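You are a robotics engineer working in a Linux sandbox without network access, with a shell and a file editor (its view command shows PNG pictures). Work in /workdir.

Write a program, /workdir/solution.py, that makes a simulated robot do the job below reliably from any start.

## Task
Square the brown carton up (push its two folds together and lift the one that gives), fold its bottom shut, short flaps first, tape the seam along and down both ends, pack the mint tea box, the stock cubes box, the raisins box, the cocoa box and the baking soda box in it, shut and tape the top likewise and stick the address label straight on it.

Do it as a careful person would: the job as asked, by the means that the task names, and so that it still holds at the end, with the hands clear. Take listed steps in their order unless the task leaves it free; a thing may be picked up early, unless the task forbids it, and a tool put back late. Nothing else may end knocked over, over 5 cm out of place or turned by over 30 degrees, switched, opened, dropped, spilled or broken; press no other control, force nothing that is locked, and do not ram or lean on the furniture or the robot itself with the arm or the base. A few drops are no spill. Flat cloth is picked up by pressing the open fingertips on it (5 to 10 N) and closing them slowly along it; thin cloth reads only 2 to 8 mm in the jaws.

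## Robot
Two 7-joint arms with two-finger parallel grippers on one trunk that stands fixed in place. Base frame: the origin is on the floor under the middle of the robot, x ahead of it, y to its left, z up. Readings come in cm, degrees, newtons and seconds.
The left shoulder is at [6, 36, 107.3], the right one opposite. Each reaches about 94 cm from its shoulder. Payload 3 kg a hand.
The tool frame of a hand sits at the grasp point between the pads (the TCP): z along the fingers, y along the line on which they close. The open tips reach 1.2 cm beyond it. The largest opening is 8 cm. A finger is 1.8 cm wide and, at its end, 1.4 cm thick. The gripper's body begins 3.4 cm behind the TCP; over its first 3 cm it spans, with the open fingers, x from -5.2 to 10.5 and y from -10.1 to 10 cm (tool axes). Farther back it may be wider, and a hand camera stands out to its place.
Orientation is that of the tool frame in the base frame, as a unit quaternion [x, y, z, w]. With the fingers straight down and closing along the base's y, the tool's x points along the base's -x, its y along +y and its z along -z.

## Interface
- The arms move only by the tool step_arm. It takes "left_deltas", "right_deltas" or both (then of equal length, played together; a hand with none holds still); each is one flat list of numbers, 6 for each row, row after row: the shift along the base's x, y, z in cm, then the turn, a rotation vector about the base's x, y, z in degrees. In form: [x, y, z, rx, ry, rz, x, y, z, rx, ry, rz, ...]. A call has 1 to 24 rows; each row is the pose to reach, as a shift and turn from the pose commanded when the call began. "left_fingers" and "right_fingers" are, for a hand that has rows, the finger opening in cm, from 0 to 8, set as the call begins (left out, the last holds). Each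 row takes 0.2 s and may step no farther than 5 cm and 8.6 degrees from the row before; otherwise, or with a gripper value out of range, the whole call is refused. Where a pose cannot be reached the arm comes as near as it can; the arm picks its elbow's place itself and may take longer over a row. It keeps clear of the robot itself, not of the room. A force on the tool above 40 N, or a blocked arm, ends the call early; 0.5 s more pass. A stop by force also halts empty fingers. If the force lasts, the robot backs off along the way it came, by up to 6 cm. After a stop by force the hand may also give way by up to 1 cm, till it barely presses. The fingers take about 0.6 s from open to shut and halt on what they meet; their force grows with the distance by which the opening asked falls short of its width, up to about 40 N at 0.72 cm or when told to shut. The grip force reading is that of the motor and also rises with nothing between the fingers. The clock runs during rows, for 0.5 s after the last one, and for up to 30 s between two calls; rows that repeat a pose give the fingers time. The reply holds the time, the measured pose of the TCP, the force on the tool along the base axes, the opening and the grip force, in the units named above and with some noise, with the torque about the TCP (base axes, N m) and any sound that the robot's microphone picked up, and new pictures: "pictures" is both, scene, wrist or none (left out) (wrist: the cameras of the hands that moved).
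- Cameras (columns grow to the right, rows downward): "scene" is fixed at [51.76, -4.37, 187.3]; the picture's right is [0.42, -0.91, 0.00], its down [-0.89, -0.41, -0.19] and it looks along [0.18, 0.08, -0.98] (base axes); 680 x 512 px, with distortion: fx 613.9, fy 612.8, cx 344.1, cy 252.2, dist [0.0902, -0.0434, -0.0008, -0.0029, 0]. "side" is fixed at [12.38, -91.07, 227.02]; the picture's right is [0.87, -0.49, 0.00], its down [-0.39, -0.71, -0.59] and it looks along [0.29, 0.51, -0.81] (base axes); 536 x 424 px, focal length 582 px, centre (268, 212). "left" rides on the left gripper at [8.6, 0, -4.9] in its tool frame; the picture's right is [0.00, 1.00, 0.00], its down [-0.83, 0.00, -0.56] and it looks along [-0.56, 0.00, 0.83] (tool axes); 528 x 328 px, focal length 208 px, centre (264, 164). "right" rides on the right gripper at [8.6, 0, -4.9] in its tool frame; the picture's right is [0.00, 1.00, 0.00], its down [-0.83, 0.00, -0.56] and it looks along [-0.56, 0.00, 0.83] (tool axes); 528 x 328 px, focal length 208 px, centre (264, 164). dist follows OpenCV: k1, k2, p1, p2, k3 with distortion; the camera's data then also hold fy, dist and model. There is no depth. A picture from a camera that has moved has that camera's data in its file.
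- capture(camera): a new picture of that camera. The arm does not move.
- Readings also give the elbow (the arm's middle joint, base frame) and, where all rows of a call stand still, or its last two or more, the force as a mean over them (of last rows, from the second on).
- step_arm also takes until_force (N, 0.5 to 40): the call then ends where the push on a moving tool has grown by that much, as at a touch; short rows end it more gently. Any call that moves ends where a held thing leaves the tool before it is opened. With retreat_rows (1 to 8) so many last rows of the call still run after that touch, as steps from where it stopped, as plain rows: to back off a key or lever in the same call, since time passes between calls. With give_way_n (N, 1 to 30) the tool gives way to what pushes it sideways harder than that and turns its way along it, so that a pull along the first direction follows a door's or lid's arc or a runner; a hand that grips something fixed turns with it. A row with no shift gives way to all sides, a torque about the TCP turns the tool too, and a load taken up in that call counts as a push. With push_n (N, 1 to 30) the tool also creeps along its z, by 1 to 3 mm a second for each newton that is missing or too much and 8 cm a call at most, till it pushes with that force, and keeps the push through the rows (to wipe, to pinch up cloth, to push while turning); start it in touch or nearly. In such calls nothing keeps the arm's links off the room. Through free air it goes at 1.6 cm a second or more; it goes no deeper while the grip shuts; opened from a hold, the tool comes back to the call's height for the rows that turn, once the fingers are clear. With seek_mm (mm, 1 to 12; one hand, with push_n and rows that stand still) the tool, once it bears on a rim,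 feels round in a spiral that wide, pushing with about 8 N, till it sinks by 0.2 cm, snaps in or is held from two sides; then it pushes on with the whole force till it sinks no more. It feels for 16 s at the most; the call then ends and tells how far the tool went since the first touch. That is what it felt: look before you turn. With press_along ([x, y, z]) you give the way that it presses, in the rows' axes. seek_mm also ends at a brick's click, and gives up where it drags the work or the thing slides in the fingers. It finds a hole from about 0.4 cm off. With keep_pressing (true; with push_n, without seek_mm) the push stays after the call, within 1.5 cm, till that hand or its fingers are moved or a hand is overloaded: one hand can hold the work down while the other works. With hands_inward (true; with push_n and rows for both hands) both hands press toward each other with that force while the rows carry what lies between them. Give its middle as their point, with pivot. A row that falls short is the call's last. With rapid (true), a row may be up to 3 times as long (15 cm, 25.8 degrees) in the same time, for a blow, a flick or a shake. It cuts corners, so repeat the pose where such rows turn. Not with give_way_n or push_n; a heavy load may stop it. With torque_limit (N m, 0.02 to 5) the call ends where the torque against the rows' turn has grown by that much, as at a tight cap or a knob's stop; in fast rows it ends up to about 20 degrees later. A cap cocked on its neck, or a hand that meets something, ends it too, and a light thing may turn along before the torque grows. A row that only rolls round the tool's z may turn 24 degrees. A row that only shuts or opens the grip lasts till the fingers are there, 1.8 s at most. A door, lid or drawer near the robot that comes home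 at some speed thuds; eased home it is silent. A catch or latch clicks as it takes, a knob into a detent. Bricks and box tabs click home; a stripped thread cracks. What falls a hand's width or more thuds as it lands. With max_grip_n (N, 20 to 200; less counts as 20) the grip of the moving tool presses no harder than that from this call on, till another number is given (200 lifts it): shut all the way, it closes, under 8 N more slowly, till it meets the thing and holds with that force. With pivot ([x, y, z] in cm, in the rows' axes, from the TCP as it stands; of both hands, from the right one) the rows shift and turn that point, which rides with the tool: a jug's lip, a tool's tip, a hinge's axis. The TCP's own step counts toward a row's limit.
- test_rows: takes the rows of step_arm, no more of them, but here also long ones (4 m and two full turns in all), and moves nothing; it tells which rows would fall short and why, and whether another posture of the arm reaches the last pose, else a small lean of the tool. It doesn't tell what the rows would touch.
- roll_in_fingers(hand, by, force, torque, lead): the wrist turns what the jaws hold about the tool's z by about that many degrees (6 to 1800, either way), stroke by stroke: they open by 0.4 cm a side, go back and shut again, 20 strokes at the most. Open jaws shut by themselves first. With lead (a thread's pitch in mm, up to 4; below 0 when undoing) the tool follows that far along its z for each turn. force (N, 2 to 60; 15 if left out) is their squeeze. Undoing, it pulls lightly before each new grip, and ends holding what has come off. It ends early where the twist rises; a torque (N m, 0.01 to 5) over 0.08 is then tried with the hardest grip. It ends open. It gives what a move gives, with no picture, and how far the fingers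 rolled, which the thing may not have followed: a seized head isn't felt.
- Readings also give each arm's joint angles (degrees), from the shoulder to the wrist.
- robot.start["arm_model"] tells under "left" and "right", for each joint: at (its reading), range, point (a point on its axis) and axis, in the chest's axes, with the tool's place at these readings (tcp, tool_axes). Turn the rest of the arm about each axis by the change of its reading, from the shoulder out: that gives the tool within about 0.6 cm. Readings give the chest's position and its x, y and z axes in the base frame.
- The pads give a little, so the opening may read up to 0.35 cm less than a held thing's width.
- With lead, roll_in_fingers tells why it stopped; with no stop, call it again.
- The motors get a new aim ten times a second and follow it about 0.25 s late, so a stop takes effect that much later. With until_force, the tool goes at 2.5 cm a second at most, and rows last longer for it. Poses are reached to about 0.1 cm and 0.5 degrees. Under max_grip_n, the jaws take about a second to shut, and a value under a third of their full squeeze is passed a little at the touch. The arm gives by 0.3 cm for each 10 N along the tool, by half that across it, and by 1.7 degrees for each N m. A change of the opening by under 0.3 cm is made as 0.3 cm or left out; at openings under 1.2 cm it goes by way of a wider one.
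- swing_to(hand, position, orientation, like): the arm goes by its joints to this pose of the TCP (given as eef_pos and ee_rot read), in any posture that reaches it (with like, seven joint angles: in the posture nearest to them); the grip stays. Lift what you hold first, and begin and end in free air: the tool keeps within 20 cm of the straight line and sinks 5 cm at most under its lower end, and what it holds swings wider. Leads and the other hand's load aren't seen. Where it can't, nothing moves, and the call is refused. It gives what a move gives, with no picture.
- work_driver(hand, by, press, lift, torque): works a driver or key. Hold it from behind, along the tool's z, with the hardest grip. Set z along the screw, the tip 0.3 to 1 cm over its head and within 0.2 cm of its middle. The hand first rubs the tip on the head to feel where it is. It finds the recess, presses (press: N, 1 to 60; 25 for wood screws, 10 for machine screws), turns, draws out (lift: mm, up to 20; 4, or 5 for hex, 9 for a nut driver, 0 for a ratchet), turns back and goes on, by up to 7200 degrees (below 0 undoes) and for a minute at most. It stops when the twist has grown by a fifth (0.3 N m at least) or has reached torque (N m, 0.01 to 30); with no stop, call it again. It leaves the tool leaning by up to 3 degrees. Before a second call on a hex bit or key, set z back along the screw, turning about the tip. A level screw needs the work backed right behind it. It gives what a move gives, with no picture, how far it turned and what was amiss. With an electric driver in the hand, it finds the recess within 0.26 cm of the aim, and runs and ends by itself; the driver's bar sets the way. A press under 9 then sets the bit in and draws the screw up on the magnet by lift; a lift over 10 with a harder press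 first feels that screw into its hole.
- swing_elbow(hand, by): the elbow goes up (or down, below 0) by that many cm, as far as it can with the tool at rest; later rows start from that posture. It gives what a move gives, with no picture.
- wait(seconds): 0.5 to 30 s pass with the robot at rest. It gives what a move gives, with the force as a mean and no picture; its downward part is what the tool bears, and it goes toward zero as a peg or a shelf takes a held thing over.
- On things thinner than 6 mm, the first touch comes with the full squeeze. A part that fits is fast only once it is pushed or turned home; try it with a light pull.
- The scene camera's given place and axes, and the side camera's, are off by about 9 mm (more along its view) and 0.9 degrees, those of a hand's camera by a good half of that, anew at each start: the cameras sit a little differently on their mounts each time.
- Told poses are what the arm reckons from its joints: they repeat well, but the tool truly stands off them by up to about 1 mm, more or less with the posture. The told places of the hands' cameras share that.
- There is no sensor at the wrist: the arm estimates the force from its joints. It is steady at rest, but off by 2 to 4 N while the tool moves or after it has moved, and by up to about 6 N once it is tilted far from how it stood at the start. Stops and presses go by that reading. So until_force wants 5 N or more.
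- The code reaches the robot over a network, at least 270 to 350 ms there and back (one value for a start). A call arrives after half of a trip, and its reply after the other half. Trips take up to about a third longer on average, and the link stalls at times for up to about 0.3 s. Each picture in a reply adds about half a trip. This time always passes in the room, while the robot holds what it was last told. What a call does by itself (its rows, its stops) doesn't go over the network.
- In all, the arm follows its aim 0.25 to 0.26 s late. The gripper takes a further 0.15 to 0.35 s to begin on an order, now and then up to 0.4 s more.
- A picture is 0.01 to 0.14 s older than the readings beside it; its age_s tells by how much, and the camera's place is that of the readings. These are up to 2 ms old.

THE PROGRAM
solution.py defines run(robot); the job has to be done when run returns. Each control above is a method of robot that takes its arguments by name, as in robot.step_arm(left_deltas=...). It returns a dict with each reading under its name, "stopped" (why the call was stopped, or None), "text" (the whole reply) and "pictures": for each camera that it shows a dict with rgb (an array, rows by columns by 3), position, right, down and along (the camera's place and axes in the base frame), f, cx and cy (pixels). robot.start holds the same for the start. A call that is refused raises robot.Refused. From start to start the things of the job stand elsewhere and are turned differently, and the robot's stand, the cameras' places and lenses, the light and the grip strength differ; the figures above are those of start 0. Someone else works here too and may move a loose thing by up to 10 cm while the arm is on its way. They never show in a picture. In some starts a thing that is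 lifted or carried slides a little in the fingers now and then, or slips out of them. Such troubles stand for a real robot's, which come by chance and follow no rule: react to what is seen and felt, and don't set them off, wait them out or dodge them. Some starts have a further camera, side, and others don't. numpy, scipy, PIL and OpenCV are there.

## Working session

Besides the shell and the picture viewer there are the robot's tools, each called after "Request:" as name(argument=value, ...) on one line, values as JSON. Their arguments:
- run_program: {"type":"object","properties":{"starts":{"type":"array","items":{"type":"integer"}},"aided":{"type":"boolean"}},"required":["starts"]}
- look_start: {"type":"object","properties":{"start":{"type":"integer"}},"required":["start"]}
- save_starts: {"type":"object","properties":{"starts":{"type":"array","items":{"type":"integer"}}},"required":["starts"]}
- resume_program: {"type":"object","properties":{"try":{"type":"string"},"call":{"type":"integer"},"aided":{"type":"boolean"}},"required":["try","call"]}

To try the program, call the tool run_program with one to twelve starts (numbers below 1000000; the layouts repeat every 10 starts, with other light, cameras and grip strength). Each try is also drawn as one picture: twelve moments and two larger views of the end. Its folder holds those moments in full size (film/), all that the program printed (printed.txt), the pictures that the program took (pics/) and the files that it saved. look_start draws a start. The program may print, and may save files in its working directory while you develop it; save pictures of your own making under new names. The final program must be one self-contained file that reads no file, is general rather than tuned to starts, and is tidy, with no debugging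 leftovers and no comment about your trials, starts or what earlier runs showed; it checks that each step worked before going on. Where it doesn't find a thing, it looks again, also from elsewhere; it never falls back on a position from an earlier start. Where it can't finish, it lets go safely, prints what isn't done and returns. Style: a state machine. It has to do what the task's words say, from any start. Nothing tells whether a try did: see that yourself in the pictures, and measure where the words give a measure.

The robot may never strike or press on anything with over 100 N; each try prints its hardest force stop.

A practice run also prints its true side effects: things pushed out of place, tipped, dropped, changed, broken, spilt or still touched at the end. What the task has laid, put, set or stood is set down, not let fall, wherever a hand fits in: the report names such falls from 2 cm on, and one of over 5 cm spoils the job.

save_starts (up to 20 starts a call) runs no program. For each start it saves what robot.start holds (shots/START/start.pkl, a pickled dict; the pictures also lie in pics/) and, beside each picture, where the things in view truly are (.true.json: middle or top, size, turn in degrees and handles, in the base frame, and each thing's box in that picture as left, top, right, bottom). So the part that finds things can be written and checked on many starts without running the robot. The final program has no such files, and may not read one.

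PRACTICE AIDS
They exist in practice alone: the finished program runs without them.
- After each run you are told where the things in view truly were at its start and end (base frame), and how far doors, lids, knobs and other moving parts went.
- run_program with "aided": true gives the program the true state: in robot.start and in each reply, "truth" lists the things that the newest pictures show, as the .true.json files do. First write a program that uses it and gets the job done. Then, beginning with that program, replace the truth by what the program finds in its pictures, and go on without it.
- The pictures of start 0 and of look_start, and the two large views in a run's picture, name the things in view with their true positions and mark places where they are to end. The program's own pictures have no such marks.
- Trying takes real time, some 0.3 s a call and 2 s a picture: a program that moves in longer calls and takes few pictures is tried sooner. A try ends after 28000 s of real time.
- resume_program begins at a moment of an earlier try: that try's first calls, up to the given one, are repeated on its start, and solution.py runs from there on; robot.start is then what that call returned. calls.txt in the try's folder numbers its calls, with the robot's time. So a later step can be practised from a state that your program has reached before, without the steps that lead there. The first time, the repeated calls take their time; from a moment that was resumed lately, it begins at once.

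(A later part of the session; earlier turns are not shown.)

```bash
cd /workdir; sed -n 1,420p src/e_job.py
```

```text
# ----------------------------------------------------------------------------------------------------------- the job

STEPS = ("square the carton up", "fold its bottom shut", "tape its bottom", "pack the boxes", "fold its top shut",
         "tape its top", "stick the label on")
TRIES, VISITS = 7, 40
SEAM = -12
LABEL_PLACE = pose((0, 3.4, TOP))
GUN_GRASP, GUN_OPENING = pose((5.6, 0, -0.9), DOWN), 4.2
PRESS, TAIL = 0.35, 4.9
HOLDS = {"near": (turn(Y, -15) @ DOWN, -9, 0), "beside": (turn(X, -45) @ axes(-Z, Y), 6, 5),
         "middle": (turn(X, -35) @ axes(-Z, Y), 4, 0)}
BACK_OF_TABLE = block((96, 110), (-60, 60), (TABLE, TABLE + 25))
PACK_LEAN = 26
HOVER = 8
END = LONG / 2 + CARD
STACKS = {"mint tea": 1, "stock cubes": -1, "raisins": -1, "cocoa": 1, "baking soda": -1}
PINCH_PITCH, LAY_PITCH = 30, 42
SPREAD_OPEN = (-52, -22, -52, -22)
PARKED = {hand: pose((36, 34 * side, 106), DOWN) for hand, side in SIDES.items()}
PARKED_POSTURE = [0, -46, 0, 161, 0, 66, 0]
TAPING_POSTURE = {"right": [2, 44, 19, 70, 92, 54, 63]}
HOLDING_POSTURE = [14, 28, 0, 108, 77, 54, -135]
PEELING_POSTURE = [0, 5, 0, 155, 0, -20, -90]
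LAYING_POSTURE = [12, 20, 30, 110, -74, 44, 15]


@dataclasses.dataclass
class Held:
    """A thing in a hand: the hand's pose in the thing's frame, the width gripped and the opening that frees it."""
    thing: Thing
    grasp: np.ndarray
    width: float
    opening: float


def inward_of(flap):
    return turn(Z, 90 * flap) @ Y


def leaning(flap, lean, camera):
    """Fingers down with the camera to this side, and the wrist leant out over a flap's hinge."""
    return turn(np.cross(inward_of(flap), Z), lean) @ axes(-Z, camera)


def flap_contact(flap, angle, reach, face=1):
    """A point on a flap's outer (1) or inner (-1) face and the normal there, in the carton's frame."""
    inward = inward_of(flap)
    hinge = -inward * (WIDE, LONG)[flap % 2] / 2 + Z * (LONG_HINGE, SHORT_HINGE)[flap % 2]
    outside = Z * sin(angle) - inward * cos(angle)
    return hinge + reach * (inward * sin(angle) + Z * cos(angle)) + outside * CARD * (face > 0), face * outside


def level_slope(corner):
    """The slope of the lower long wall at which both folds of a half-opened carton are equally high."""
    return np.degrees(np.arctan2(WIDE * sin(corner), LONG + WIDE * cos(corner)))


def on_folds(corner, slope, squeeze, slide=0.0, sink=0.0, lean=(0, 0)):
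    """Both hands on the folds of a carton that is being opened, in the frame of the flat carton on the table."""
    low = np.array([0, (WIDE - LONG) / 2 + slide, CARD - sink])
    out = Y * (0.3 * sin(corner / 2) - squeeze)
    left = low + LONG * np.array([0, cos(slope), sin(slope)]) + out
    right = low + WIDE * np.array([0, -cos(corner - slope), sin(corner - slope)]) - out
    upright = {"left": axes(-Z, Y), "right": turn(Z, -70) @ DOWN}
    tilt = {"left": turn(X, -lean[0]), "right": turn(X, lean[1])}
    return {"left": pose(left + tilt["left"] @ [0, 0.9, 1.0], tilt["left"] @ upright["left"]),
            "right": pose(right + tilt["right"] @ [0, -1.32, 0.5], tilt["right"] @ upright["right"])}


def gun_grasp(slid):
    return pose((-slid[0], 0, slid[1])) @ GUN_GRASP @ pose(R=turn(Y, slid[2]))


def gun_at(corner, x, height, tilt):
    """The tape gun with its roller along the end walls and over the seam, this high above the top; tilt 0 is straight down."""
    R = turn(Z, corner - 90) @ axes(-Y, sin(tilt) * X - cos(tilt) * Z)
    return pose(np.array([x, 0, TOP + height]) - R @ ROLLER, R)


def on_butt(angle, camera):
    """The hand that lets the gun down by its butt, this far from upright, in the frame of the lying gun."""
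    out, up = 1.15 * BUTT_TO_NOSE * (1 - sin(angle)), BUTT_TO_NOSE * cos(angle) + TABLE - GUN_HEIGHT
    return pose(BUTT + [out, 0, up], turn(Y, -45 * cos(angle)) @ axes(-Z, camera))


def on_long_walls(turned, squeeze, lift):
    """Both hands on the long walls of a carton that is being turned over, in the frame of its place on the table."""
    height = np.interp(turned, [0, 180], [BOTTOM_UP - 1.6, UPRIGHT + 1.6]) - TABLE + lift
    hands = {}
    for hand, side in SIDES.items():
        R = turn(Y, turned) @ axes(-side * Y, -Z) @ turn(Y, np.interp(turned, [0, 180], [36, -30]))
        hands[hand] = tip_on(R, np.array([0, side * (WIDE / 2 + CARD - squeeze), height]), side * Y)
    return hands


def on_label(past, height, pitch=LAY_PITCH):
    """The hand with its fingertips this far past the label's near end and this high above it, in the label's frame."""
    R = turn(Y, -pitch) @ axes(-Z, -Y)
    return pose(np.array([past - LABEL_LONG / 2, 0, height]) - TIP * R[:, 2], R)


def ways_of(frame, stances):
    return {hand: [frame @ stance[hand] for stance in stances] for hand in stances[0]}


def goals_of(frame, stance):
    return {hand: frame @ T for hand, T in stance.items()}


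class Job:
    """Each state is a method that does one step, checks it and returns the next state."""

    def __init__(self, robot):
        self.arms = Arms(robot)
        self.lenses = {camera: np.zeros(7) for camera in ("scene",) + HANDS}
        self.carton = Carton([70, 4, 0, 2, 0, 0, 0, 0])
        self.gun, self.label = Gun([66, -25, 0]), Label([66, -38, 0])
        self.boxes = [Box(name, [72, 30, 0]) for name in BOXES]
        self.packed, self.held, self.steps = [], {}, list(STEPS)
        self.edge = self.left_limit = self.spot = self.gun_home = self.slid = self.at_hand = self.interrupted = None
        self.taped = False

    # Looking

    def view(self, camera):
        picture = self.arms.robot.capture(camera=camera)["pictures"][camera]
        return View(picture, self.lenses[camera], self.arms.solids(forearms=camera == "scene"))

    def things(self):
        return [self.carton, self.gun, self.label] + self.boxes

    def obstacles(self, *but):
        return [solid for thing in self.things() if thing not in but for solid in thing.solids()]

    def floor(self):
        """A height at which a hand passes over everything."""
        return np.vstack(self.obstacles())[:, 2].max() + 2.5

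    def travel(self, goals, like=None, **options):
        """Takes hands to their goals over everything, but a load as low as the things on its way allow."""
        for hand in self.held if list(self.held) == list(goals) else ():
            others = self.obstacles(self.held[hand].thing)
            for floor in np.arange(TABLE + 2.5, self.floor(), 3):
                way = self.arms.route(hand, goals[hand], floor, (like or {}).get(hand))
                if way and self.arms.clears(hand, way[:-1], others) and self.arms.apart({hand: way}):
                    if self.arms.follow({hand: way}, **options):
                        return
                    break
        self.arms.travel(goals, self.floor(), like=like, **options)

    def park(self, *hands):
        """Takes hands out of the way, and their arms back to an easy posture if they have drifted from it."""
        self.travel({hand: PARKED[hand] for hand in hands or HANDS})
        for hand in hands or HANDS:
            if hand not in self.held and np.abs(self.arms.read(hand, "joint angles") - PARKED_POSTURE).max() > 22:
                self.arms.swing(hand, PARKED[hand], PARKED_POSTURE)

    def views_from(self, target, stations):
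        """The views of hands that look at the target from these azimuths (each to its own side), elevations and distances."""
        goals = {}
        for hand, (azimuth, elevation, away) in stations.items():
            tries = (view_pose(target, SIDES[hand] * min(azimuth + by, 170), elevation - by / 4, away + by / 5) for by in range(0, 120, 10))
            T = next((T for T in tries if self.arms.reaches(hand, T)), None)
            if T is not None:
                goals[hand] = self.arms.raised(hand, T, self.floor())
        if goals:
            self.travel(goals)
        return [self.view(hand) for hand in goals]

    def look_for(self, thing, views, hands, radius=14):
        """Finds a thing in these views, or else from above and from other sides."""
        taken = [BACK_OF_TABLE + 2 * X] + (self.carton.solids() + self.gun.solids() if thing in self.boxes else [])
        if locate(thing, views, radius, taken):
            return
        self.park()
        views = [self.view("scene")]
        for station, hand in itertools.product(((160, 55, 34), (110, 45, 34)), hands):
            if locate(thing, views, 28, taken):
                return
            views = self.views_from(thing.pose()[:3, 3], {hand: station}) + views
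            self.park(hand)
        expect(locate(thing, views, 28, taken), f"the {thing.name} is not to be seen")

    def look_at_carton(self, corner=3.0, flaps=(6, 6, 6, 6)):
        """Measures the carton from both sides; corner and flaps say how far those angles may be from the expected."""
        self.carton.spread[3:] = corner, *flaps
        middle = self.carton.pose()[:3, 3]
        views = self.views_from(middle, {hand: (120 + side * self.carton.numbers[2], 42, 36) for hand, side in SIDES.items()})
        views.insert(0, self.view("scene"))
        self.look_for(self.carton, views, HANDS)
        return views

    def approach_carton(self, stance, **options):
        """Takes the hands to a stance at the carton and makes sure from there that the carton has stayed in its place."""
        self.travel(stance(), **options)
        if not self.carton_in_place():
            self.look_at_carton()
            self.travel(stance(), **options)

    def carton_in_place(self):
        return fit(self.carton.shape, self.carton.numbers, self.carton.spread / 20, [self.view("scene")], reaches=(3, 3))[1] > LIKELY

    def take_carton(self):
        """Presses both hands on the standing carton's long walls; returns how far on_long_walls has turned for that."""
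        turned = 180 * (self.carton.height == UPRIGHT)
        like = dict.fromkeys(HANDS, HOLDING_POSTURE + turned * np.eye(7)[6])
        self.park()
        self.approach_carton(lambda: goals_of(self.flat_frame(), on_long_walls(turned, -3, 0.1)), opening=8, like=like)
        for hand in HANDS:
            self.arms.lift_elbow(hand)
        self.arms.move(goals_of(self.flat_frame(), on_long_walls(turned, -0.3, 0)), step=1, hold=2)
        self.arms.move(goals_of(self.flat_frame(), on_long_walls(turned, 0.4, 0)), step=0.4, hold=3)
        return turned

    def bring_carton_back(self):
        """Slides the standing carton back to its spot if it has left it."""
        if np.max(np.divide(gap(self.flat_frame(), self.flat_frame(self.spot)), (2.5, 7))) > 1:
            turned = self.take_carton()
            self.arms.move(ways_of(np.eye(4), [goals_of(blend(self.flat_frame(), self.flat_frame(self.spot), share), on_long_walls(turned, 0.4, 0.1))
                                               for share in np.linspace(0, 1, 6)]), step=1, degrees=2, hold=2)
            self.carton.numbers[:3] = self.spot
            self.arms.move(goals_of(self.flat_frame(), on_long_walls(turned, -4, 0.1)), step=1.5)
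            self.look_at_carton()

    def flat_frame(self, numbers=None):
        return level(*(self.carton.numbers if numbers is None else numbers)[:3], TABLE)

    # Holding

    def take(self, hand, thing, width, opening, force=HARDEST):
        """Shuts the fingers on a thing of this width."""
        self.held[hand] = Held(thing, None, width, opening)
        self.note_grasp(hand, np.linalg.inv(thing.pose()) @ self.arms.aim[hand])
        self.arms.grip(hand, 0, force)
        expect(self.holds(hand), f"the {thing.name} is not in the fingers")

    def reach_and_take(self, hand, thing, grasp, *grip):
        """Goes along the fingers to a grasp, given in the thing's frame, and takes the thing."""
        T = thing.pose() @ grasp
        self.arms.move({hand: T @ pose(-Z * 4.5)}, step=2.5)
        expect(not self.arms.touch(hand, T, step=0.6, force=10), f"the fingers do not get round the {thing.name}")
        self.take(hand, thing, *grip)

    def note_grasp(self, hand, grasp):
        thing, self.held[hand].grasp = self.held[hand].thing, grasp
        self.arms.load[hand] = [apply(np.linalg.inv(thing.pose() @ grasp), solid) for solid in thing.solids()]

    def holds(self, hand):
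        return abs(self.arms.read(hand, "opening") - self.held[hand].width) < min(0.6, self.held[hand].width - 0.08)

    def let_go(self, hand):
        self.arms.load[hand] = []
        self.arms.grip(hand, self.held.pop(hand).opening)

    def set_down(self, hand, T):
        """Carries what the hand holds to this pose of the hand, lowers it until it stands, lets go and draws back."""
        self.travel({hand: shifted(T, Z * 3)}, step=3.5, degrees=7)
        expect(self.holds(hand), f"the {self.held[hand].thing.name} has left the fingers")
        self.arms.touch(hand, shifted(T, -Z * 1.5), step=0.2, force=7)
        self.let_go(hand)
        self.arms.move({hand: self.arms.aim[hand] @ pose(-Z * 5)}, step=2)

    def has_room(self, hand, opening, obstacles, *way):
        """Whether the arm reaches these poses, and it and the hand are clear of the table and the obstacles on the way."""
        rooms = [solid for leg in zip(way, way[1:]) for solid in hand_at(opening, *leg)]
        return (np.vstack(rooms)[:, 2].min() > TABLE + 0.4 and self.arms.reaches(hand, *way)
                and clearance(rooms + [self.arms.forearm(hand, T) for T in way], obstacles) > 0.5)

    def presses_on(self, hand, point, opening, obstacles):
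        """The poses in which the fingertips can press on a point from above."""
        for lean, side in itertools.product((0, 15, 28, 40, 50), (0, 22, -22, 45, -45, 68, -68, 90)):
            T = tip_on(turn(Z, side) @ turn(Y, -lean) @ DOWN, point, Z, opening)
            if self.has_room(hand, opening, obstacles, T, shifted(T, Z * 15)):
                yield T

    def fallen_grasp(self, hand, thing, across, centre, out, opening, way_up):
        """Takes the hand over a grasp that closes across an axis of a thing, this far out from a centre; returns it or None."""
        others, down = self.obstacles(thing) + [BACK_OF_TABLE], -thing.pose()[2, :3]
        for lean, side in itertools.product((0, 15, -15, 30, -30, 45, -45), (1, -1)):
            along = turn(across, lean) @ unit(down - (down @ across) * across)
            grasp = pose(centre - out * along, axes(along, side * np.cross(across, along)))
            T = thing.pose() @ grasp
            if (clearance(hand_at(opening, T), thing.solids()) > 0.3
                    and self.has_room(hand, opening, others, T @ pose(-Z * HOVER), T, *(shifted(T, by) for by in way_up))):
                self.travel({hand: T @ pose(-Z * HOVER)}, opening=opening)
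                return grasp
        return None

    def drag(self, hand, T, motions):
        """Presses the fingertips on a thing and takes it through these motions over the table."""
        expect(self.arms.touch(hand, shifted(T, -Z * 2), step=0.4, force=6), "the fingers meet nothing")
        T, press = self.arms.aim[hand], dict(push_n=13, press_along=[0, 0, -1], keep_pressing=True)
        self.arms.move({hand: T}, hold=4, **press)
        self.arms.move({hand: [motion @ T for motion in motions]}, step=1, degrees=4, **press)
        self.arms.shift([hand], Z * 6, step=2)
        self.arms.aim[hand] = self.arms.at(hand)

    # Boxes

    def grasps(self, box, packing):
        """Poses of the left hand round a box, in its frame, with their openings.

        For packing it is taken high up and off its middle, so that the hand fits into the carton with it.
        """
        back, depth = (5.4 - box.size[0] / 2, 1.0) if packing else (0, min(1.8, box.size[2] - 1.3))
        for lean in (PACK_LEAN,) if packing else (0, 15, 28, 40, 50, -15):
            for quarter in (0, 2) if packing else range(4):
                R = turn(Z, 90 * quarter) @ turn(Y, -lean) @ axes(-Z, X)
                tips = turn(Z, 90 * quarter) @ [-back, 0, box.size[2] / 2 - depth]
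                yield pose(tips - TIP * R[:, 2], R), min(box.size[1 - quarter % 2] + 2, 8)

    def can_take(self, T, opening, obstacles):
        return self.has_room("left", opening, obstacles, T, shifted(T, Z * 22))

    def usable_grasps(self, box, packing, obstacles, numbers=None):
        return (grasp for grasp in self.grasps(box, packing) if self.can_take(box.pose(numbers) @ grasp[0], grasp[1], obstacles))

    def easiest_grasps(self, box, packing):
        grasps = self.usable_grasps(box, packing, self.obstacles(box))
        return sorted(grasps, key=lambda grasp: self.arms.strain("left", box.pose() @ grasp[0]))

    def hover(self, box, grasp, opening):
        """Takes the left hand over a box and looks at it from there; returns whether it stands where it was thought to."""
        before, self.at_hand = box.pose(), self.boxes.index(box)
        self.travel({"left": shifted(before @ grasp, Z * HOVER)}, opening=opening)
        self.look_for(box, [self.view("left")], ["left"])
        return np.max(np.divide(gap(before, box.pose()), (1.5, 10))) < 1 and gap(self.arms.aim["left"], before @ grasp)[0] < HOVER + 1

    def pick(self, box, grasp, opening):
        """Takes a box, unless it turns out to stand elsewhere."""
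        if not self.hover(box, grasp, opening):
            return False
        T = box.pose() @ grasp
        self.arms.move({"left": [shifted(T, Z * 5), shifted(T, Z * 3)]}, step=2)
        expect(not self.arms.touch("left", T, step=0.6, force=10), f"the fingers do not get round the {box.name} box")
        self.take("left", box, np.abs(grasp[:3, 1]) @ box.size, opening)
        self.arms.shift(["left"], Z * 5, step=2)
        return True

    def on_table(self, place):
        return self.edge + 5 < place[0] < 94 and place[1] < self.left_limit + 1

    def drag_box(self, box):
        """Drags a box to the nearest place where the fingers get round it; returns whether there is a way."""
        others = self.obstacles(box)
        presses = list(self.presses_on("left", apply(box.pose(), Z * box.size[2] / 2), 0, others))
        for far, way in itertools.product((4, 7, 10, 14), range(0, 360, 30)):
            by = far * np.array([cos(way), sin(way), 0])
            numbers = box.numbers + by
            swept = np.vstack(box.solids(box.numbers + by / 4) + box.solids(numbers))
            if presses and self.on_table(numbers) and clearance([swept], others) > 0.5 and any(self.usable_grasps(box, False, others, numbers)):
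                for T in presses:
                    if self.has_room("left", 0, others, T, shifted(T, by)):
                        if self.hover(box, np.linalg.inv(box.pose()) @ T, 0):
                            self.drag("left", T, [pose(by)])
                            box.numbers = numbers
                        return True
        return False

    def places_for(self, box):
        """Places and turns for a box on the table, the nearest first."""
        places = [[x, y] for x in np.arange(self.edge + 6, 86, 2.0) for y in np.arange(self.left_limit, self.spot[1] + 18, -2.0)]
        places.sort(key=lambda place: np.hypot(*(place - box.numbers[:2])) - 2 * min(place[1] - self.spot[1], 28))
        yaws = sorted(range(0, 360, 45), key=lambda yaw: abs(wrap(yaw - box.numbers[2])))
        return [np.array([*place, yaw]) for place in places for yaw in yaws]

    def move_aside(self, box, keep_out):
        """Sets a box down clear of some solids and where the hand can take it for packing; returns whether there is a way."""
        others, later = self.obstacles(box), self.obstacles(box, self.carton) + self.opened_carton().solids()
        grasps = self.easiest_grasps(box, False)
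        for room, numbers in itertools.product((3, 1), self.places_for(box) if grasps else ()):
            if clearance(box.solids(numbers), others + keep_out) > room and any(self.usable_grasps(box, True, later, numbers)):
                for grasp, opening in grasps:
                    T = box.pose(numbers) @ grasp
                    if self.can_take(T, opening, others) and self.arms.strain("left", T) < 60 / room:
                        if self.pick(box, grasp, opening):
                            self.set_down("left", T)
                            box.numbers = numbers
                        return True
        return False

    def lay_flat(self, box):
        """Takes a fallen box and sets it down on the table, leaning toward its broad side; returns whether it could."""
        others, upright = self.obstacles(box), np.abs(box.pose()[2, :3])
        across = Y if upright[1] < 0.5 else X
        width = across @ box.size
        grasp = self.fallen_grasp("left", box, across, 0 * Z, upright @ box.size / 2 - 0.9, min(width + 2, 8), [Z * 12])
        for numbers, over in itertools.product(self.places_for(box) if grasp is not None else (), (0, 180)):
            R = turn(Z, numbers[2]) @ turn(across, over)
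            along = R @ grasp[:3, 2]
            R = turn(np.cross(Z, along) + 1e-9 * X, np.clip(np.degrees(np.arccos(-along[2])) - 50, 0, 42)) @ R
            leant = pose((*numbers[:2], TABLE - (box.corners @ R[2]).min()), R)
            T = leant @ grasp
            if clearance([apply(leant, box.corners)], others) > 3 and self.has_room("left", 8, others, T, T @ pose(-Z * 5), shifted(T, Z * 12)):
                self.reach_and_take("left", box, grasp, width, min(width + 2, 8))
                self.set_down("left", T)
                box.numbers[:3] = numbers
                return True
        return False

    # The tape gun

    def look_at_gun(self):
        """Takes the right hand over the gun's handle and measures the gun from there."""
        for _ in range(3):
            before = self.gun.pose()
            self.travel({"right": before @ shifted(GUN_GRASP, Z * 12)}, opening=GUN_OPENING)
            view = self.view("right")
            self.look_for(self.gun, [view], ["right"])
            if gap(before, self.gun.pose())[0] < 1.5 and gap(self.arms.aim["right"], before @ GUN_GRASP)[0] < 13:
                return
        raise Trouble("the tape gun does not stay in its place")

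    def free_place(self, numbers, *way):
        """The nearest place for the gun at which the hand has room for a way, given in the gun's frame."""
        others = self.obstacles(self.gun)
        for by in sorted((np.array([x, y, 0]) for x in np.arange(-9, 9.5) for y in np.arange(-9, 9.5)), key=np.linalg.norm):
            gun = Gun(numbers + by)
            if (not by.any() or clearance(gun.solids(), others) > 0.8) and self.has_room(
```

```bash
cd /workdir; sed -n 420,760p src/e_job.py
```

```text
            if (not by.any() or clearance(gun.solids(), others) > 0.8) and self.has_room(
                    "right", GUN_OPENING, others, *(gun.pose() @ T for T in way or (GUN_GRASP, shifted(GUN_GRASP, Z * HOVER)))):
                return gun.numbers
        raise Trouble("there is no room for the hand at the tape gun")

    def room_at_handle(self, T):
        """How much room the fingers have round the handle of a gun that lies at this pose."""
        return clearance(hand_at(GUN_OPENING, T @ GUN_GRASP)[:2], self.obstacles(self.gun))

    def grip_gun(self, grasp, width=2.2, opening=GUN_OPENING, force=HARDEST):
        self.reach_and_take("right", self.gun, grasp, width, opening, force)

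    def follow_gun(self):
        """Measures how the gun lies in the fingers, and notes that if it has slid; returns whether the grip is still good."""
        def shape(slid):
            return placed(self.arms.at("right") @ level(0, *slid[3:], 0) @ np.linalg.inv(gun_grasp(slid)), self.gun.parts())

        view = self.view("right")
        view.masked = hand_at(2.2, self.arms.at("right"))
        support = self.slid is not None and view.shows(shape(self.slid))
        for guess in itertools.product((0, 3, 6), (0, 2.5), (0, -15, 15, 35), (0,), (0, 5, -5)):
            if support < 0.75:
                fitted = fit(shape, guess, [2, 1, 8, 0.3, 3], [view], reaches=(20, 14, 14, 9, 9, 6, 4, 3, 3))
                self.slid, support = max((self.slid, support), fitted, key=lambda pair: pair[1])
        expect(self.holds("right") and support > LIKELY, "the gun has left the fingers")
        before, now = (apply(np.linalg.inv(grasp), ROLLER) for grasp in (self.held["right"].grasp, gun_grasp(self.slid)))
        if np.linalg.norm(now - before) > 0.8:
            self.note_grasp("right", gun_grasp(self.slid))
        return np.all(np.abs(self.slid[:3]) < (2, 1, 15))

    def slide_gun(self, numbers):
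        """Slides the gun over the table by the top of its handle, where the hand's body passes over the feeder."""
        grasp = shifted(GUN_GRASP, Z * 2.4)
        self.grip_gun(grasp)
        self.arms.move({"right": self.gun.pose(numbers) @ grasp}, step=0.6, degrees=3)
        self.let_go("right")
        self.gun.numbers = numbers.copy()
        self.arms.shift(["right"], Z * 5, step=2)

    def gun_pose(self, *place):
        return self.carton.pose() @ gun_at(self.carton.numbers[3], *place) @ self.held["right"].grasp

    def roll(self, *places, **options):
        self.arms.move({"right": [self.gun_pose(*place) for place in places]}, **options)

    def hold_carton(self, *places, **options):
        """Takes the left fingertips through places that are each given as a hold, a height above it and a way aside."""
        self.arms.move({"left": [self.holding(*place) for place in places]}, **options)

    def holding(self, hold, height, aside=0):
        R, x, y = HOLDS[hold]
        return self.carton.pose() @ tip_on(R, np.array([x, y + aside, TOP + height]), Z, 4)

    def follow_carton(self):
        """Notes how far the holding hand has pushed the carton."""
        shut, views = np.r_[self.carton.numbers[:4], [90] * 4], [self.view("left"), self.view("scene")]
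        numbers, support = fit(self.carton.shape, shut, [0.5, 1, 3, *[0.1] * 5], views)
        if support > LIKELY:
            self.carton.numbers[:3] = numbers[:3]

    # The fallen gun

    def tip_gun(self):
        """Takes the gun that stands on edge by its roll and sets it down leaning toward its plate; returns whether it could."""
        grasp = self.fallen_grasp("right", self.gun, Z, ROLL, 3.8, 8, [Z * 10])
        if grasp is None:
            return False
        others, (x, y, _) = self.obstacles(self.gun) + [BACK_OF_TABLE], apply(Gun(self.gun_home).pose(), ROLL)
        for yaw, ahead, aside in itertools.product((0, -20, 20, -45, 45, -90, 90, 180), (-6, 0, -12), (-3, 0, -6, 3)):
            flat = level(x + ahead, y + aside, yaw, GUN_HEIGHT) @ pose(-ROLL)
            R = turn(np.cross(Z, (flat @ grasp)[:3, 2]), 50) @ flat[:3, :3]
            T = pose([x + ahead, y + aside, TABLE - ((self.gun.corners - ROLL) @ R[2]).min()], R) @ pose(-ROLL) @ grasp
            if (clearance([apply(flat, self.gun.corners)], others) > 1 and self.room_at_handle(flat) > 2
                    and self.has_room("right", 8, others, T @ pose(-Z * 5), T, shifted(T, Z * 10))):
                self.grip_gun(grasp, 4.9, 8)
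                self.set_down("right", T)
                self.gun.numbers[:3] = *flat[:2, 3], yaw
                return True
        return False

    def hang_gun(self):
        """Lifts the gun by its butt until it hangs, and lets it down in its place; returns whether it could."""
        toward_nose = self.gun.pose()[:3, 0] * [1, 1, 0] * (self.gun.pose()[0, 0] < 0)
        up = TABLE + BUTT_TO_NOSE + 3 - apply(self.gun.pose(), BUTT)[2]
        way_up = [Z * up * share + toward_nose * ahead for share, ahead in ((0.5, 3), (0.8, 11), (1, 22))]
        grasp = self.fallen_grasp("right", self.gun, Y, BUTT, 0.5, 5, way_up)
        if grasp is None:
            return False
        camera = -np.sign(grasp[1, 1]) * X
        way_down = [on_butt(angle, camera) for angle in np.linspace(15, 84, 10)]
        home = Gun(self.free_place(self.gun_home, *way_down[::3]))
        self.grip_gun(grasp, 2.2, 5, LIGHTEST)
        self.arms.move({"right": [shifted(self.arms.aim["right"], by) for by in way_up]}, step=1.5)
        self.arms.load["right"] = [block((-4, 4), (-6, 6), (0, BUTT_TO_NOSE - 2))]
        self.travel({"right": home.pose() @ pose((0, 0, BUTT_TO_NOSE + 1), axes(-Z, camera))}, step=2, degrees=6)
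        self.arms.move({"right": [home.pose() @ T for T in [shifted(way_down[0], Z * 4)] + way_down]}, step=1.5, degrees=5, hold=2)
        self.let_go("right")
        self.arms.shift(["right"], Z * 6, step=2)
        self.gun.numbers[:3] = home.numbers
        return True

    def drag_gun(self):
        """Drags the gun by its top toward the front of its place, and turns it lengthwise as far as there is room."""
        def clear(motion):
            return clearance([apply(motion, solid) for solid in self.gun.solids()], others) > 0

        others, top = self.obstacles(self.gun) + [BACK_OF_TABLE], apply(self.gun.pose(), (12, 1.4, 0))
        top[2] = apply(self.gun.pose(), self.gun.corners[:60])[:, 2].max()
        goal, askew = np.array([self.edge + 11, self.gun_home[1], top[2]]), wrap(yaw_of(self.gun.pose()), 180)
        turns = [-askew, 180 * np.sign(askew) - askew]
        drags = [(by, yaw) for by in itertools.product(range(-24, 13, 4), range(-24, 13, 4), [0])
                 for yaw in (*turns, *np.divide(turns, 2), 0) if abs(yaw) < 125 and np.hypot(np.linalg.norm(by), yaw / 5) > 5]
        drags.sort(key=lambda drag: np.linalg.norm(top + drag[0] - goal) + abs(wrap(askew + drag[1], 180)) / 5)
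        points = [(top, 4), (top - 2 * X - Y, 4), (top - 4 * X - 2 * Y, 0), (apply(self.gun.pose(), -2 * X) + Z * 1.6, 0)]
        choices = ([(hand, T) for hand in HANDS[::-1] for T in self.presses_on(hand, *point, others)] for point in points)
        presses, (_, opening) = next(filter(lambda pair: pair[0], zip(choices, points)), ([], points[0]))
        for by, yaw in drags[:150]:
            motions = [pose(top + share * np.array(by), turn(Z, share * yaw)) @ pose(-top) for share in np.linspace(0.1, 1, 10)]
            for hand, T in presses if all(map(clear, motions)) else ():
                way = [motion @ T for motion in motions[::3]]
                if self.has_room(hand, opening, others, T, *way) and self.arms.kinematics[hand].follow(way, self.arms.kinematics[hand].posture(T)) is not None:
                    self.park()
                    self.travel({hand: shifted(T, Z * HOVER)}, opening=opening, like={hand: self.arms.kinematics[hand].posture(T)})
                    self.gun.numbers[:3] = *(motions[-1] @ self.gun.pose())[:2, 3], self.gun.numbers[2] + yaw
                    return self.drag(hand, T, motions)
        raise Trouble("the tape gun cannot be reached")

    # The flat carton

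    def opened_carton(self):
        """The carton as it stands, or will stand, for packing."""
        return self.carton if self.carton.height == UPRIGHT else Carton([*self.spot, 90, *SPREAD_OPEN], UPRIGHT)

    def opening_room(self, numbers):
        """The room that the flat carton takes up on its way to this place, and the hands at its folds there."""
        frame, slab = self.flat_frame(numbers), centred(HIGH + 2 * FLAP, LONG + WIDE, 1.5) + Z * 0.75
        room = [np.vstack([apply(self.flat_frame(), slab), apply(frame, slab)])]
        for stance in (on_folds(2, 0, -1.2), on_folds(98, 0.5, 0, slide=-11, lean=(38, 8))):
            room += hand_at(4, frame @ stance["left"]) + hand_at(0, frame @ stance["right"])
        return room

    def opening_place(self):
        """The place for the flat carton that needs the least moving about."""
        here = self.carton.numbers[:3]
        fixed = self.gun.solids() + self.label.solids()
        places = [here] + [np.array([x, y, 0]) for x in np.arange(self.spot[0], 72, 2.0) for y in np.arange(-6, 20, 2.0)]
        margin = min(1, clearance(self.opening_room(here)[:1], fixed) - 0.2)
        best, least = None, np.inf
        for place in sorted(places, key=lambda place: np.hypot(*(place - here)[:2])):
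            moved = place is not here
            cost = np.hypot(*(place - here)[:2]) + abs(place[2]) / 2 + 4 * moved
            if cost < least and abs(place[2]) < 10 and place[1] > -7:
                room = self.opening_room(place)
                if clearance(room[1:], fixed) > 0.6 + 0.6 * moved and clearance(room[:1], fixed) >= margin:
                    cost += 12 * sum(clearance(box.solids(), room) < 1 for box in self.boxes)
                    best, least = (place, cost) if cost < least else (best, least)
        expect(best is not None, "there is no room to open the carton")
        return best

    # States

    def survey(self):
        """Finds the flat carton, sets the cameras right by it, and finds everything else."""
        for lens in self.lenses.values():
            lens[:] = 0
        self.arms.travel(PARKED, 100, opening=8)
        views = [self.view("scene")]
        places = search(views[0], self.carton.shape, self.carton.numbers, 25, self.carton.turns)
        if places:
            self.carton.numbers = places[0][0]
        middle = self.carton.pose()[:3, 3]
        near, beside, above = (165, 50, 36), (100, 36, 40), (135, 68, 30)
        for stations in ((near, beside), (beside, near), (beside, above), (above, beside)):
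            views += self.views_from(middle, dict(zip(HANDS, stations)))
        if not places:
            self.look_for(self.carton, views[::-1], HANDS, radius=25)
        for reaches in ((20, 20, 14, 14, 9, 9, 6), (4, 3, 3)):
            for hand in HANDS:
                centre_on_fingers([view for view in views if view.lens is self.lenses[hand]])
            self.carton.numbers, support = fit(self.carton.shape, self.carton.numbers, self.carton.spread, views, self.lenses, reaches)
        expect(support > SURE, "the views of the flat carton do not agree")
        for thing in self.things()[1:]:
            self.look_for(thing, views[:1], ["left" if thing in self.boxes else "right"], radius=27)
        self.edge = front_edge(views[0], self.things())
        self.left_limit = max(box.numbers[1] for box in self.boxes)
        aside = max(self.gun.numbers[1] + 22, -1)
        self.spot = np.array([max(63 - aside / 2, self.edge + 9.5), aside, SEAM])
        return self.make_room

    def make_room(self):
        """Moves a box aside that stands in the carton's way, or that the open carton would hide."""
        work = apply(level(*self.spot, TABLE), block((-16, 20), (-13, 14), (0, 20)))
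        keep_out, opened = self.opening_room(self.opening_place()) + [work], self.opened_carton().solids()
        in_the_way = [box for box in self.boxes if clearance(box.solids(), keep_out) < 1]
        hidden = [box for box in self.boxes if not any(self.usable_grasps(box, False, opened))]
        if any(self.move_aside(box, keep_out) for box in in_the_way + hidden) or any(map(self.drag_box, in_the_way)):
            return self.make_room
        expect(not in_the_way, "there is no room for the boxes")
        return self.slide_flat

    def slide_flat(self):
        """Slides the flat carton to where both hands get at its folds."""
        place = self.opening_place()
        if np.array_equal(place, self.carton.numbers[:3]):
            return self.square_up

        def stance(numbers, height):
            return goals_of(self.flat_frame(numbers), {hand: pose((-2, 11.5 * side, height + 2.2 - 0.1 * side), axes(-Z, side * Y))
                                                       for hand, side in SIDES.items()})

        self.approach_carton(lambda: stance(self.carton.numbers, 8), opening=0)
        start = self.carton.numbers[:3]
        self.arms.move(stance(start, 1.4), step=2)
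        self.arms.move(stance(start, 0), step=0.5, hold=2)
        self.arms.move(ways_of(np.eye(4), [stance(start + share * (place - start), 0) for share in (0.25, 0.5, 0.75, 1)]), step=1, degrees=2)
        self.arms.shift(HANDS, Z * 6)
        self.carton.numbers[:3] = place
        self.look_at_carton(corner=0.1, flaps=(0.1,) * 4)
        return self.make_room

    def square_up(self):
        """Pushes the folds together, lifts the left one, bends the carton past square and lays it on a long wall."""
        self.approach_carton(lambda: goals_of(shifted(self.flat_frame(), Z * 8), on_folds(2, 0, -1.2)), opening={"left": 4, "right": 0})
        frame = self.flat_frame()

        def opened(corner):
            return on_folds(corner, max(13, level_slope(corner)), squeeze=np.interp(corner, [15, 40], [0.6, 0.1]),
                            slide=np.interp(corner, [40, 125], [0, -11]), sink=np.interp(corner, [20, 50], [0, 0.8]),
                            lean=(np.interp(corner, [50, 125], [0, 38]), np.interp(corner, [50, 125], [0, 18])))

        def laid(share):
            corner = 102 - 4 * share
            hands = on_folds(corner, level_slope(corner) * (1 - share) + 0.5 * share, 0.2, -11, 0.8 * (1 - share), (38, 18 - 10 * share))
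            return {"left": shifted(hands["left"], Z * max(2.3 - hands["left"][2, 3], 0)), "right": shifted(hands["right"], -Z * 0.8 * share)}

        gently = dict(step=1.2, degrees=4)
        self.arms.move(goals_of(shifted(frame, Z * 1.2), on_folds(2, 0, -1.2)), step=2.5)
        self.arms.move(goals_of(shifted(frame, Z * 0.1), on_folds(2, 0, -1.2)), step=0.3)
        self.arms.move(goals_of(frame, on_folds(2, 0, 0.6)), hold=2, **gently)
        self.arms.move(ways_of(frame, [on_folds(2 + slope, slope, 0.6) for slope in (0.5, 1, 2, 3, 5, 7, 9, 11, 13)]), **gently)
        self.arms.move(ways_of(frame, [opened(corner) for corner in range(18, 133, 3)]), **gently)
        self.arms.wait(12)
        self.arms.move(ways_of(frame, [opened(132) | on_folds(corner, level_slope(corner), 0.2, -11, 0.8, (38, 18)) for corner in range(126, 101, -6)]
                               + [laid(share) for share in np.linspace(0, 1, 12)[1:]]), hold=2, **gently)
        self.arms.shift(["right"], frame[:3, :3] @ [0, -4, 1], step=1.5)
        self.arms.shift(["left"], frame[:3, :3] @ [0, 2, 4], step=1.5)
        self.carton.numbers[:4] = *apply(frame, [0, -3.5, 0])[:2], self.carton.numbers[2], 90
        self.look_at_carton(corner=12)
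        expect(abs(self.carton.numbers[3] - 90) < 15, "the carton is not square")
        return self.stand_up

    def stand_up(self):
        """Takes the lying carton by a flap and stands it on its place, bottom up."""
        def grasp():
            x, y, _ = WIDE / 2 * np.array([cos(self.carton.numbers[3]), sin(self.carton.numbers[3]), 0])
            return pose((x, y + CARD / 2, 10.3), axes(-Z, X))

        self.park("left")
        self.approach_carton(lambda: {"right": self.carton.pose() @ shifted(grasp(), Z * 6)}, opening=3.5)
        lying, held = self.carton.pose(), grasp()
        self.arms.move({"right": lying @ held}, step=2)
        self.take("right", self.carton, CARD, 3.5)

        def at(x, y, height, pitch, yaw):
            return pose((x, y, height), turn(Z, yaw) @ turn(Y, pitch) @ LYING) @ held

        x, y, _ = self.spot
        near = min(x, 62)
        self.arms.shift(["right"], Z * 6, step=1.5)
        self.arms.move({"right": [at(near, y, 89, 0, 0), at(near, y, 90.5, 30, 0), at(near, y, 90.5, 60, 0), at(near, y, 89, 90, 0)]}, step=2, degrees=6)
        self.arms.move({"right": [at(near + share * (x - near), y, 88.5, 90, share * (SEAM - 90)) for share in (0.25, 0.5, 0.75, 1)]}, degrees=6)
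        self.arms.move({"right": at(x, y, BOTTOM_UP - 0.05, 90, SEAM - 90)}, step=0.5, hold=2)
        self.let_go("right")
        self.arms.shift(["right"], Z * 6)
        self.carton = Carton([*self.spot, self.carton.numbers[3], 0, 0, 0, 0], BOTTOM_UP)
        self.look_at_carton(corner=6)
        self.done("square the carton up")
        return self.fold_short_flaps

    def fold_short_flaps(self):
        """Bends both short flaps well past level and holds them there, so that they stay about level."""
        def stance(angle, back=0.0):
            hands = {}
            for hand, flap in (("right", 1), ("left", 3)):
                point, normal = flap_contact(flap, angle, np.interp(angle, [-10, 0, 45, 90, 135], [6.8, 6.2, 5.0, 3.8, 3.9]))
                leans = (leaning(flap, lean, turn(Z, 12) @ Y * SIDES[hand]) for lean in range(15, -41, -5))
                hands[hand] = self.arms.first_reached(hand, (
                    self.carton.pose() @ tip_on(R, point + back * normal, normal, 8, np.sign(R[:, 1] @ inward_of(flap))) for R in leans))
            return hands

        def hover():
            return {hand: shifted(T, Z * 5) for hand, T in stance(first, 2).items()}

        first = min(self.carton.numbers[5], self.carton.numbers[7], 0)
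        self.approach_carton(hover, opening=8)
        self.arms.move(stance(first, 2), step=2.5)
        self.arms.move(ways_of(np.eye(4), [stance(angle) for angle in [*np.arange(first, 152, 10), 156, 163]]), step=1.5, degrees=5)
        self.arms.wait(8)
        bent = all(gap(self.arms.at(hand), self.arms.aim[hand])[0] < 1 for hand in HANDS)
        self.carton.numbers[[5, 7]] = 95
        self.arms.move(ways_of(np.eye(4), [stance(angle) for angle in range(150, 79, -10)] + [hover()]), step=2, degrees=5)
        expect(bent, "a short flap is not bent far enough")
        self.look_at_carton()
        return self.fold_long_flaps

    def fold_long_flaps(self):
        """Folds both long flaps shut and holds them there, so that they stay more than half shut."""
        def stance(angle, back=0.0):
            hands = {}
            for hand, flap in (("right", 0), ("left", 2)):
                point, normal = flap_contact(flap, angle, 4.5)
                hands[hand] = self.carton.pose() @ tip_on(leaning(flap, 35, -inward_of(flap)), point + back * normal, normal, 6)
            return hands

        first = min(self.carton.numbers[4], self.carton.numbers[6], 0)
        self.approach_carton(lambda: {hand: shifted(T, Z * 7) for hand, T in stance(first, 3.6).items()}, opening=6)
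        self.arms.move(stance(first, 3.6), step=2.5)
        self.arms.move(ways_of(np.eye(4), [stance(angle) for angle in np.linspace(first, 70, 8)]), step=0.5, until_force=14)
        self.arms.move(ways_of(np.eye(4), [stance(angle) for angle in (80, 90, 95)]), step=1.5, hold=2)
        self.arms.wait(5)
        self.arms.move({hand: shifted(self.arms.aim[hand], self.carton.pose()[:3, :3] @ [0, 5 * side, 9]) for hand, side in SIDES.items()}, step=2)
        self.carton.numbers[[4, 6]] = 52
        self.look_at_carton(flaps=(15, 0.1, 15, 0.1))
        expect(min(self.carton.numbers[[4, 6]]) > 40, "the long flaps stand too far open")
        self.done("fold its top shut" if self.carton.height == UPRIGHT else "fold its bottom shut")
        return self.take_gun

    def find_gun(self):
        """Finds the gun wherever and however it has come to lie, and works it back to its place, plate down."""
        self.park()
        self.gun, views = FallenGun(self.gun), [self.view("scene")]
        for station in ((170, 62, 36), (100, 48, 36)):
            views += self.views_from(np.array([80, self.spot[1] - 14, TABLE]), {"right": station})
        self.look_for(self.carton, views, HANDS)
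        for view in views:
            view.masked += self.carton.solids()
        self.look_for(self.gun, views, ["right"], radius=38)
        T = self.gun.pose()
        if T[2, 2] > 0.96 and np.max(np.divide(gap(T, Gun(self.gun_home).pose()), (10, 40))) < 1 and self.room_at_handle(T) > 0.5:
            self.gun = Gun([*T[:2, 3], yaw_of(T)])
            return self.take_gun
```

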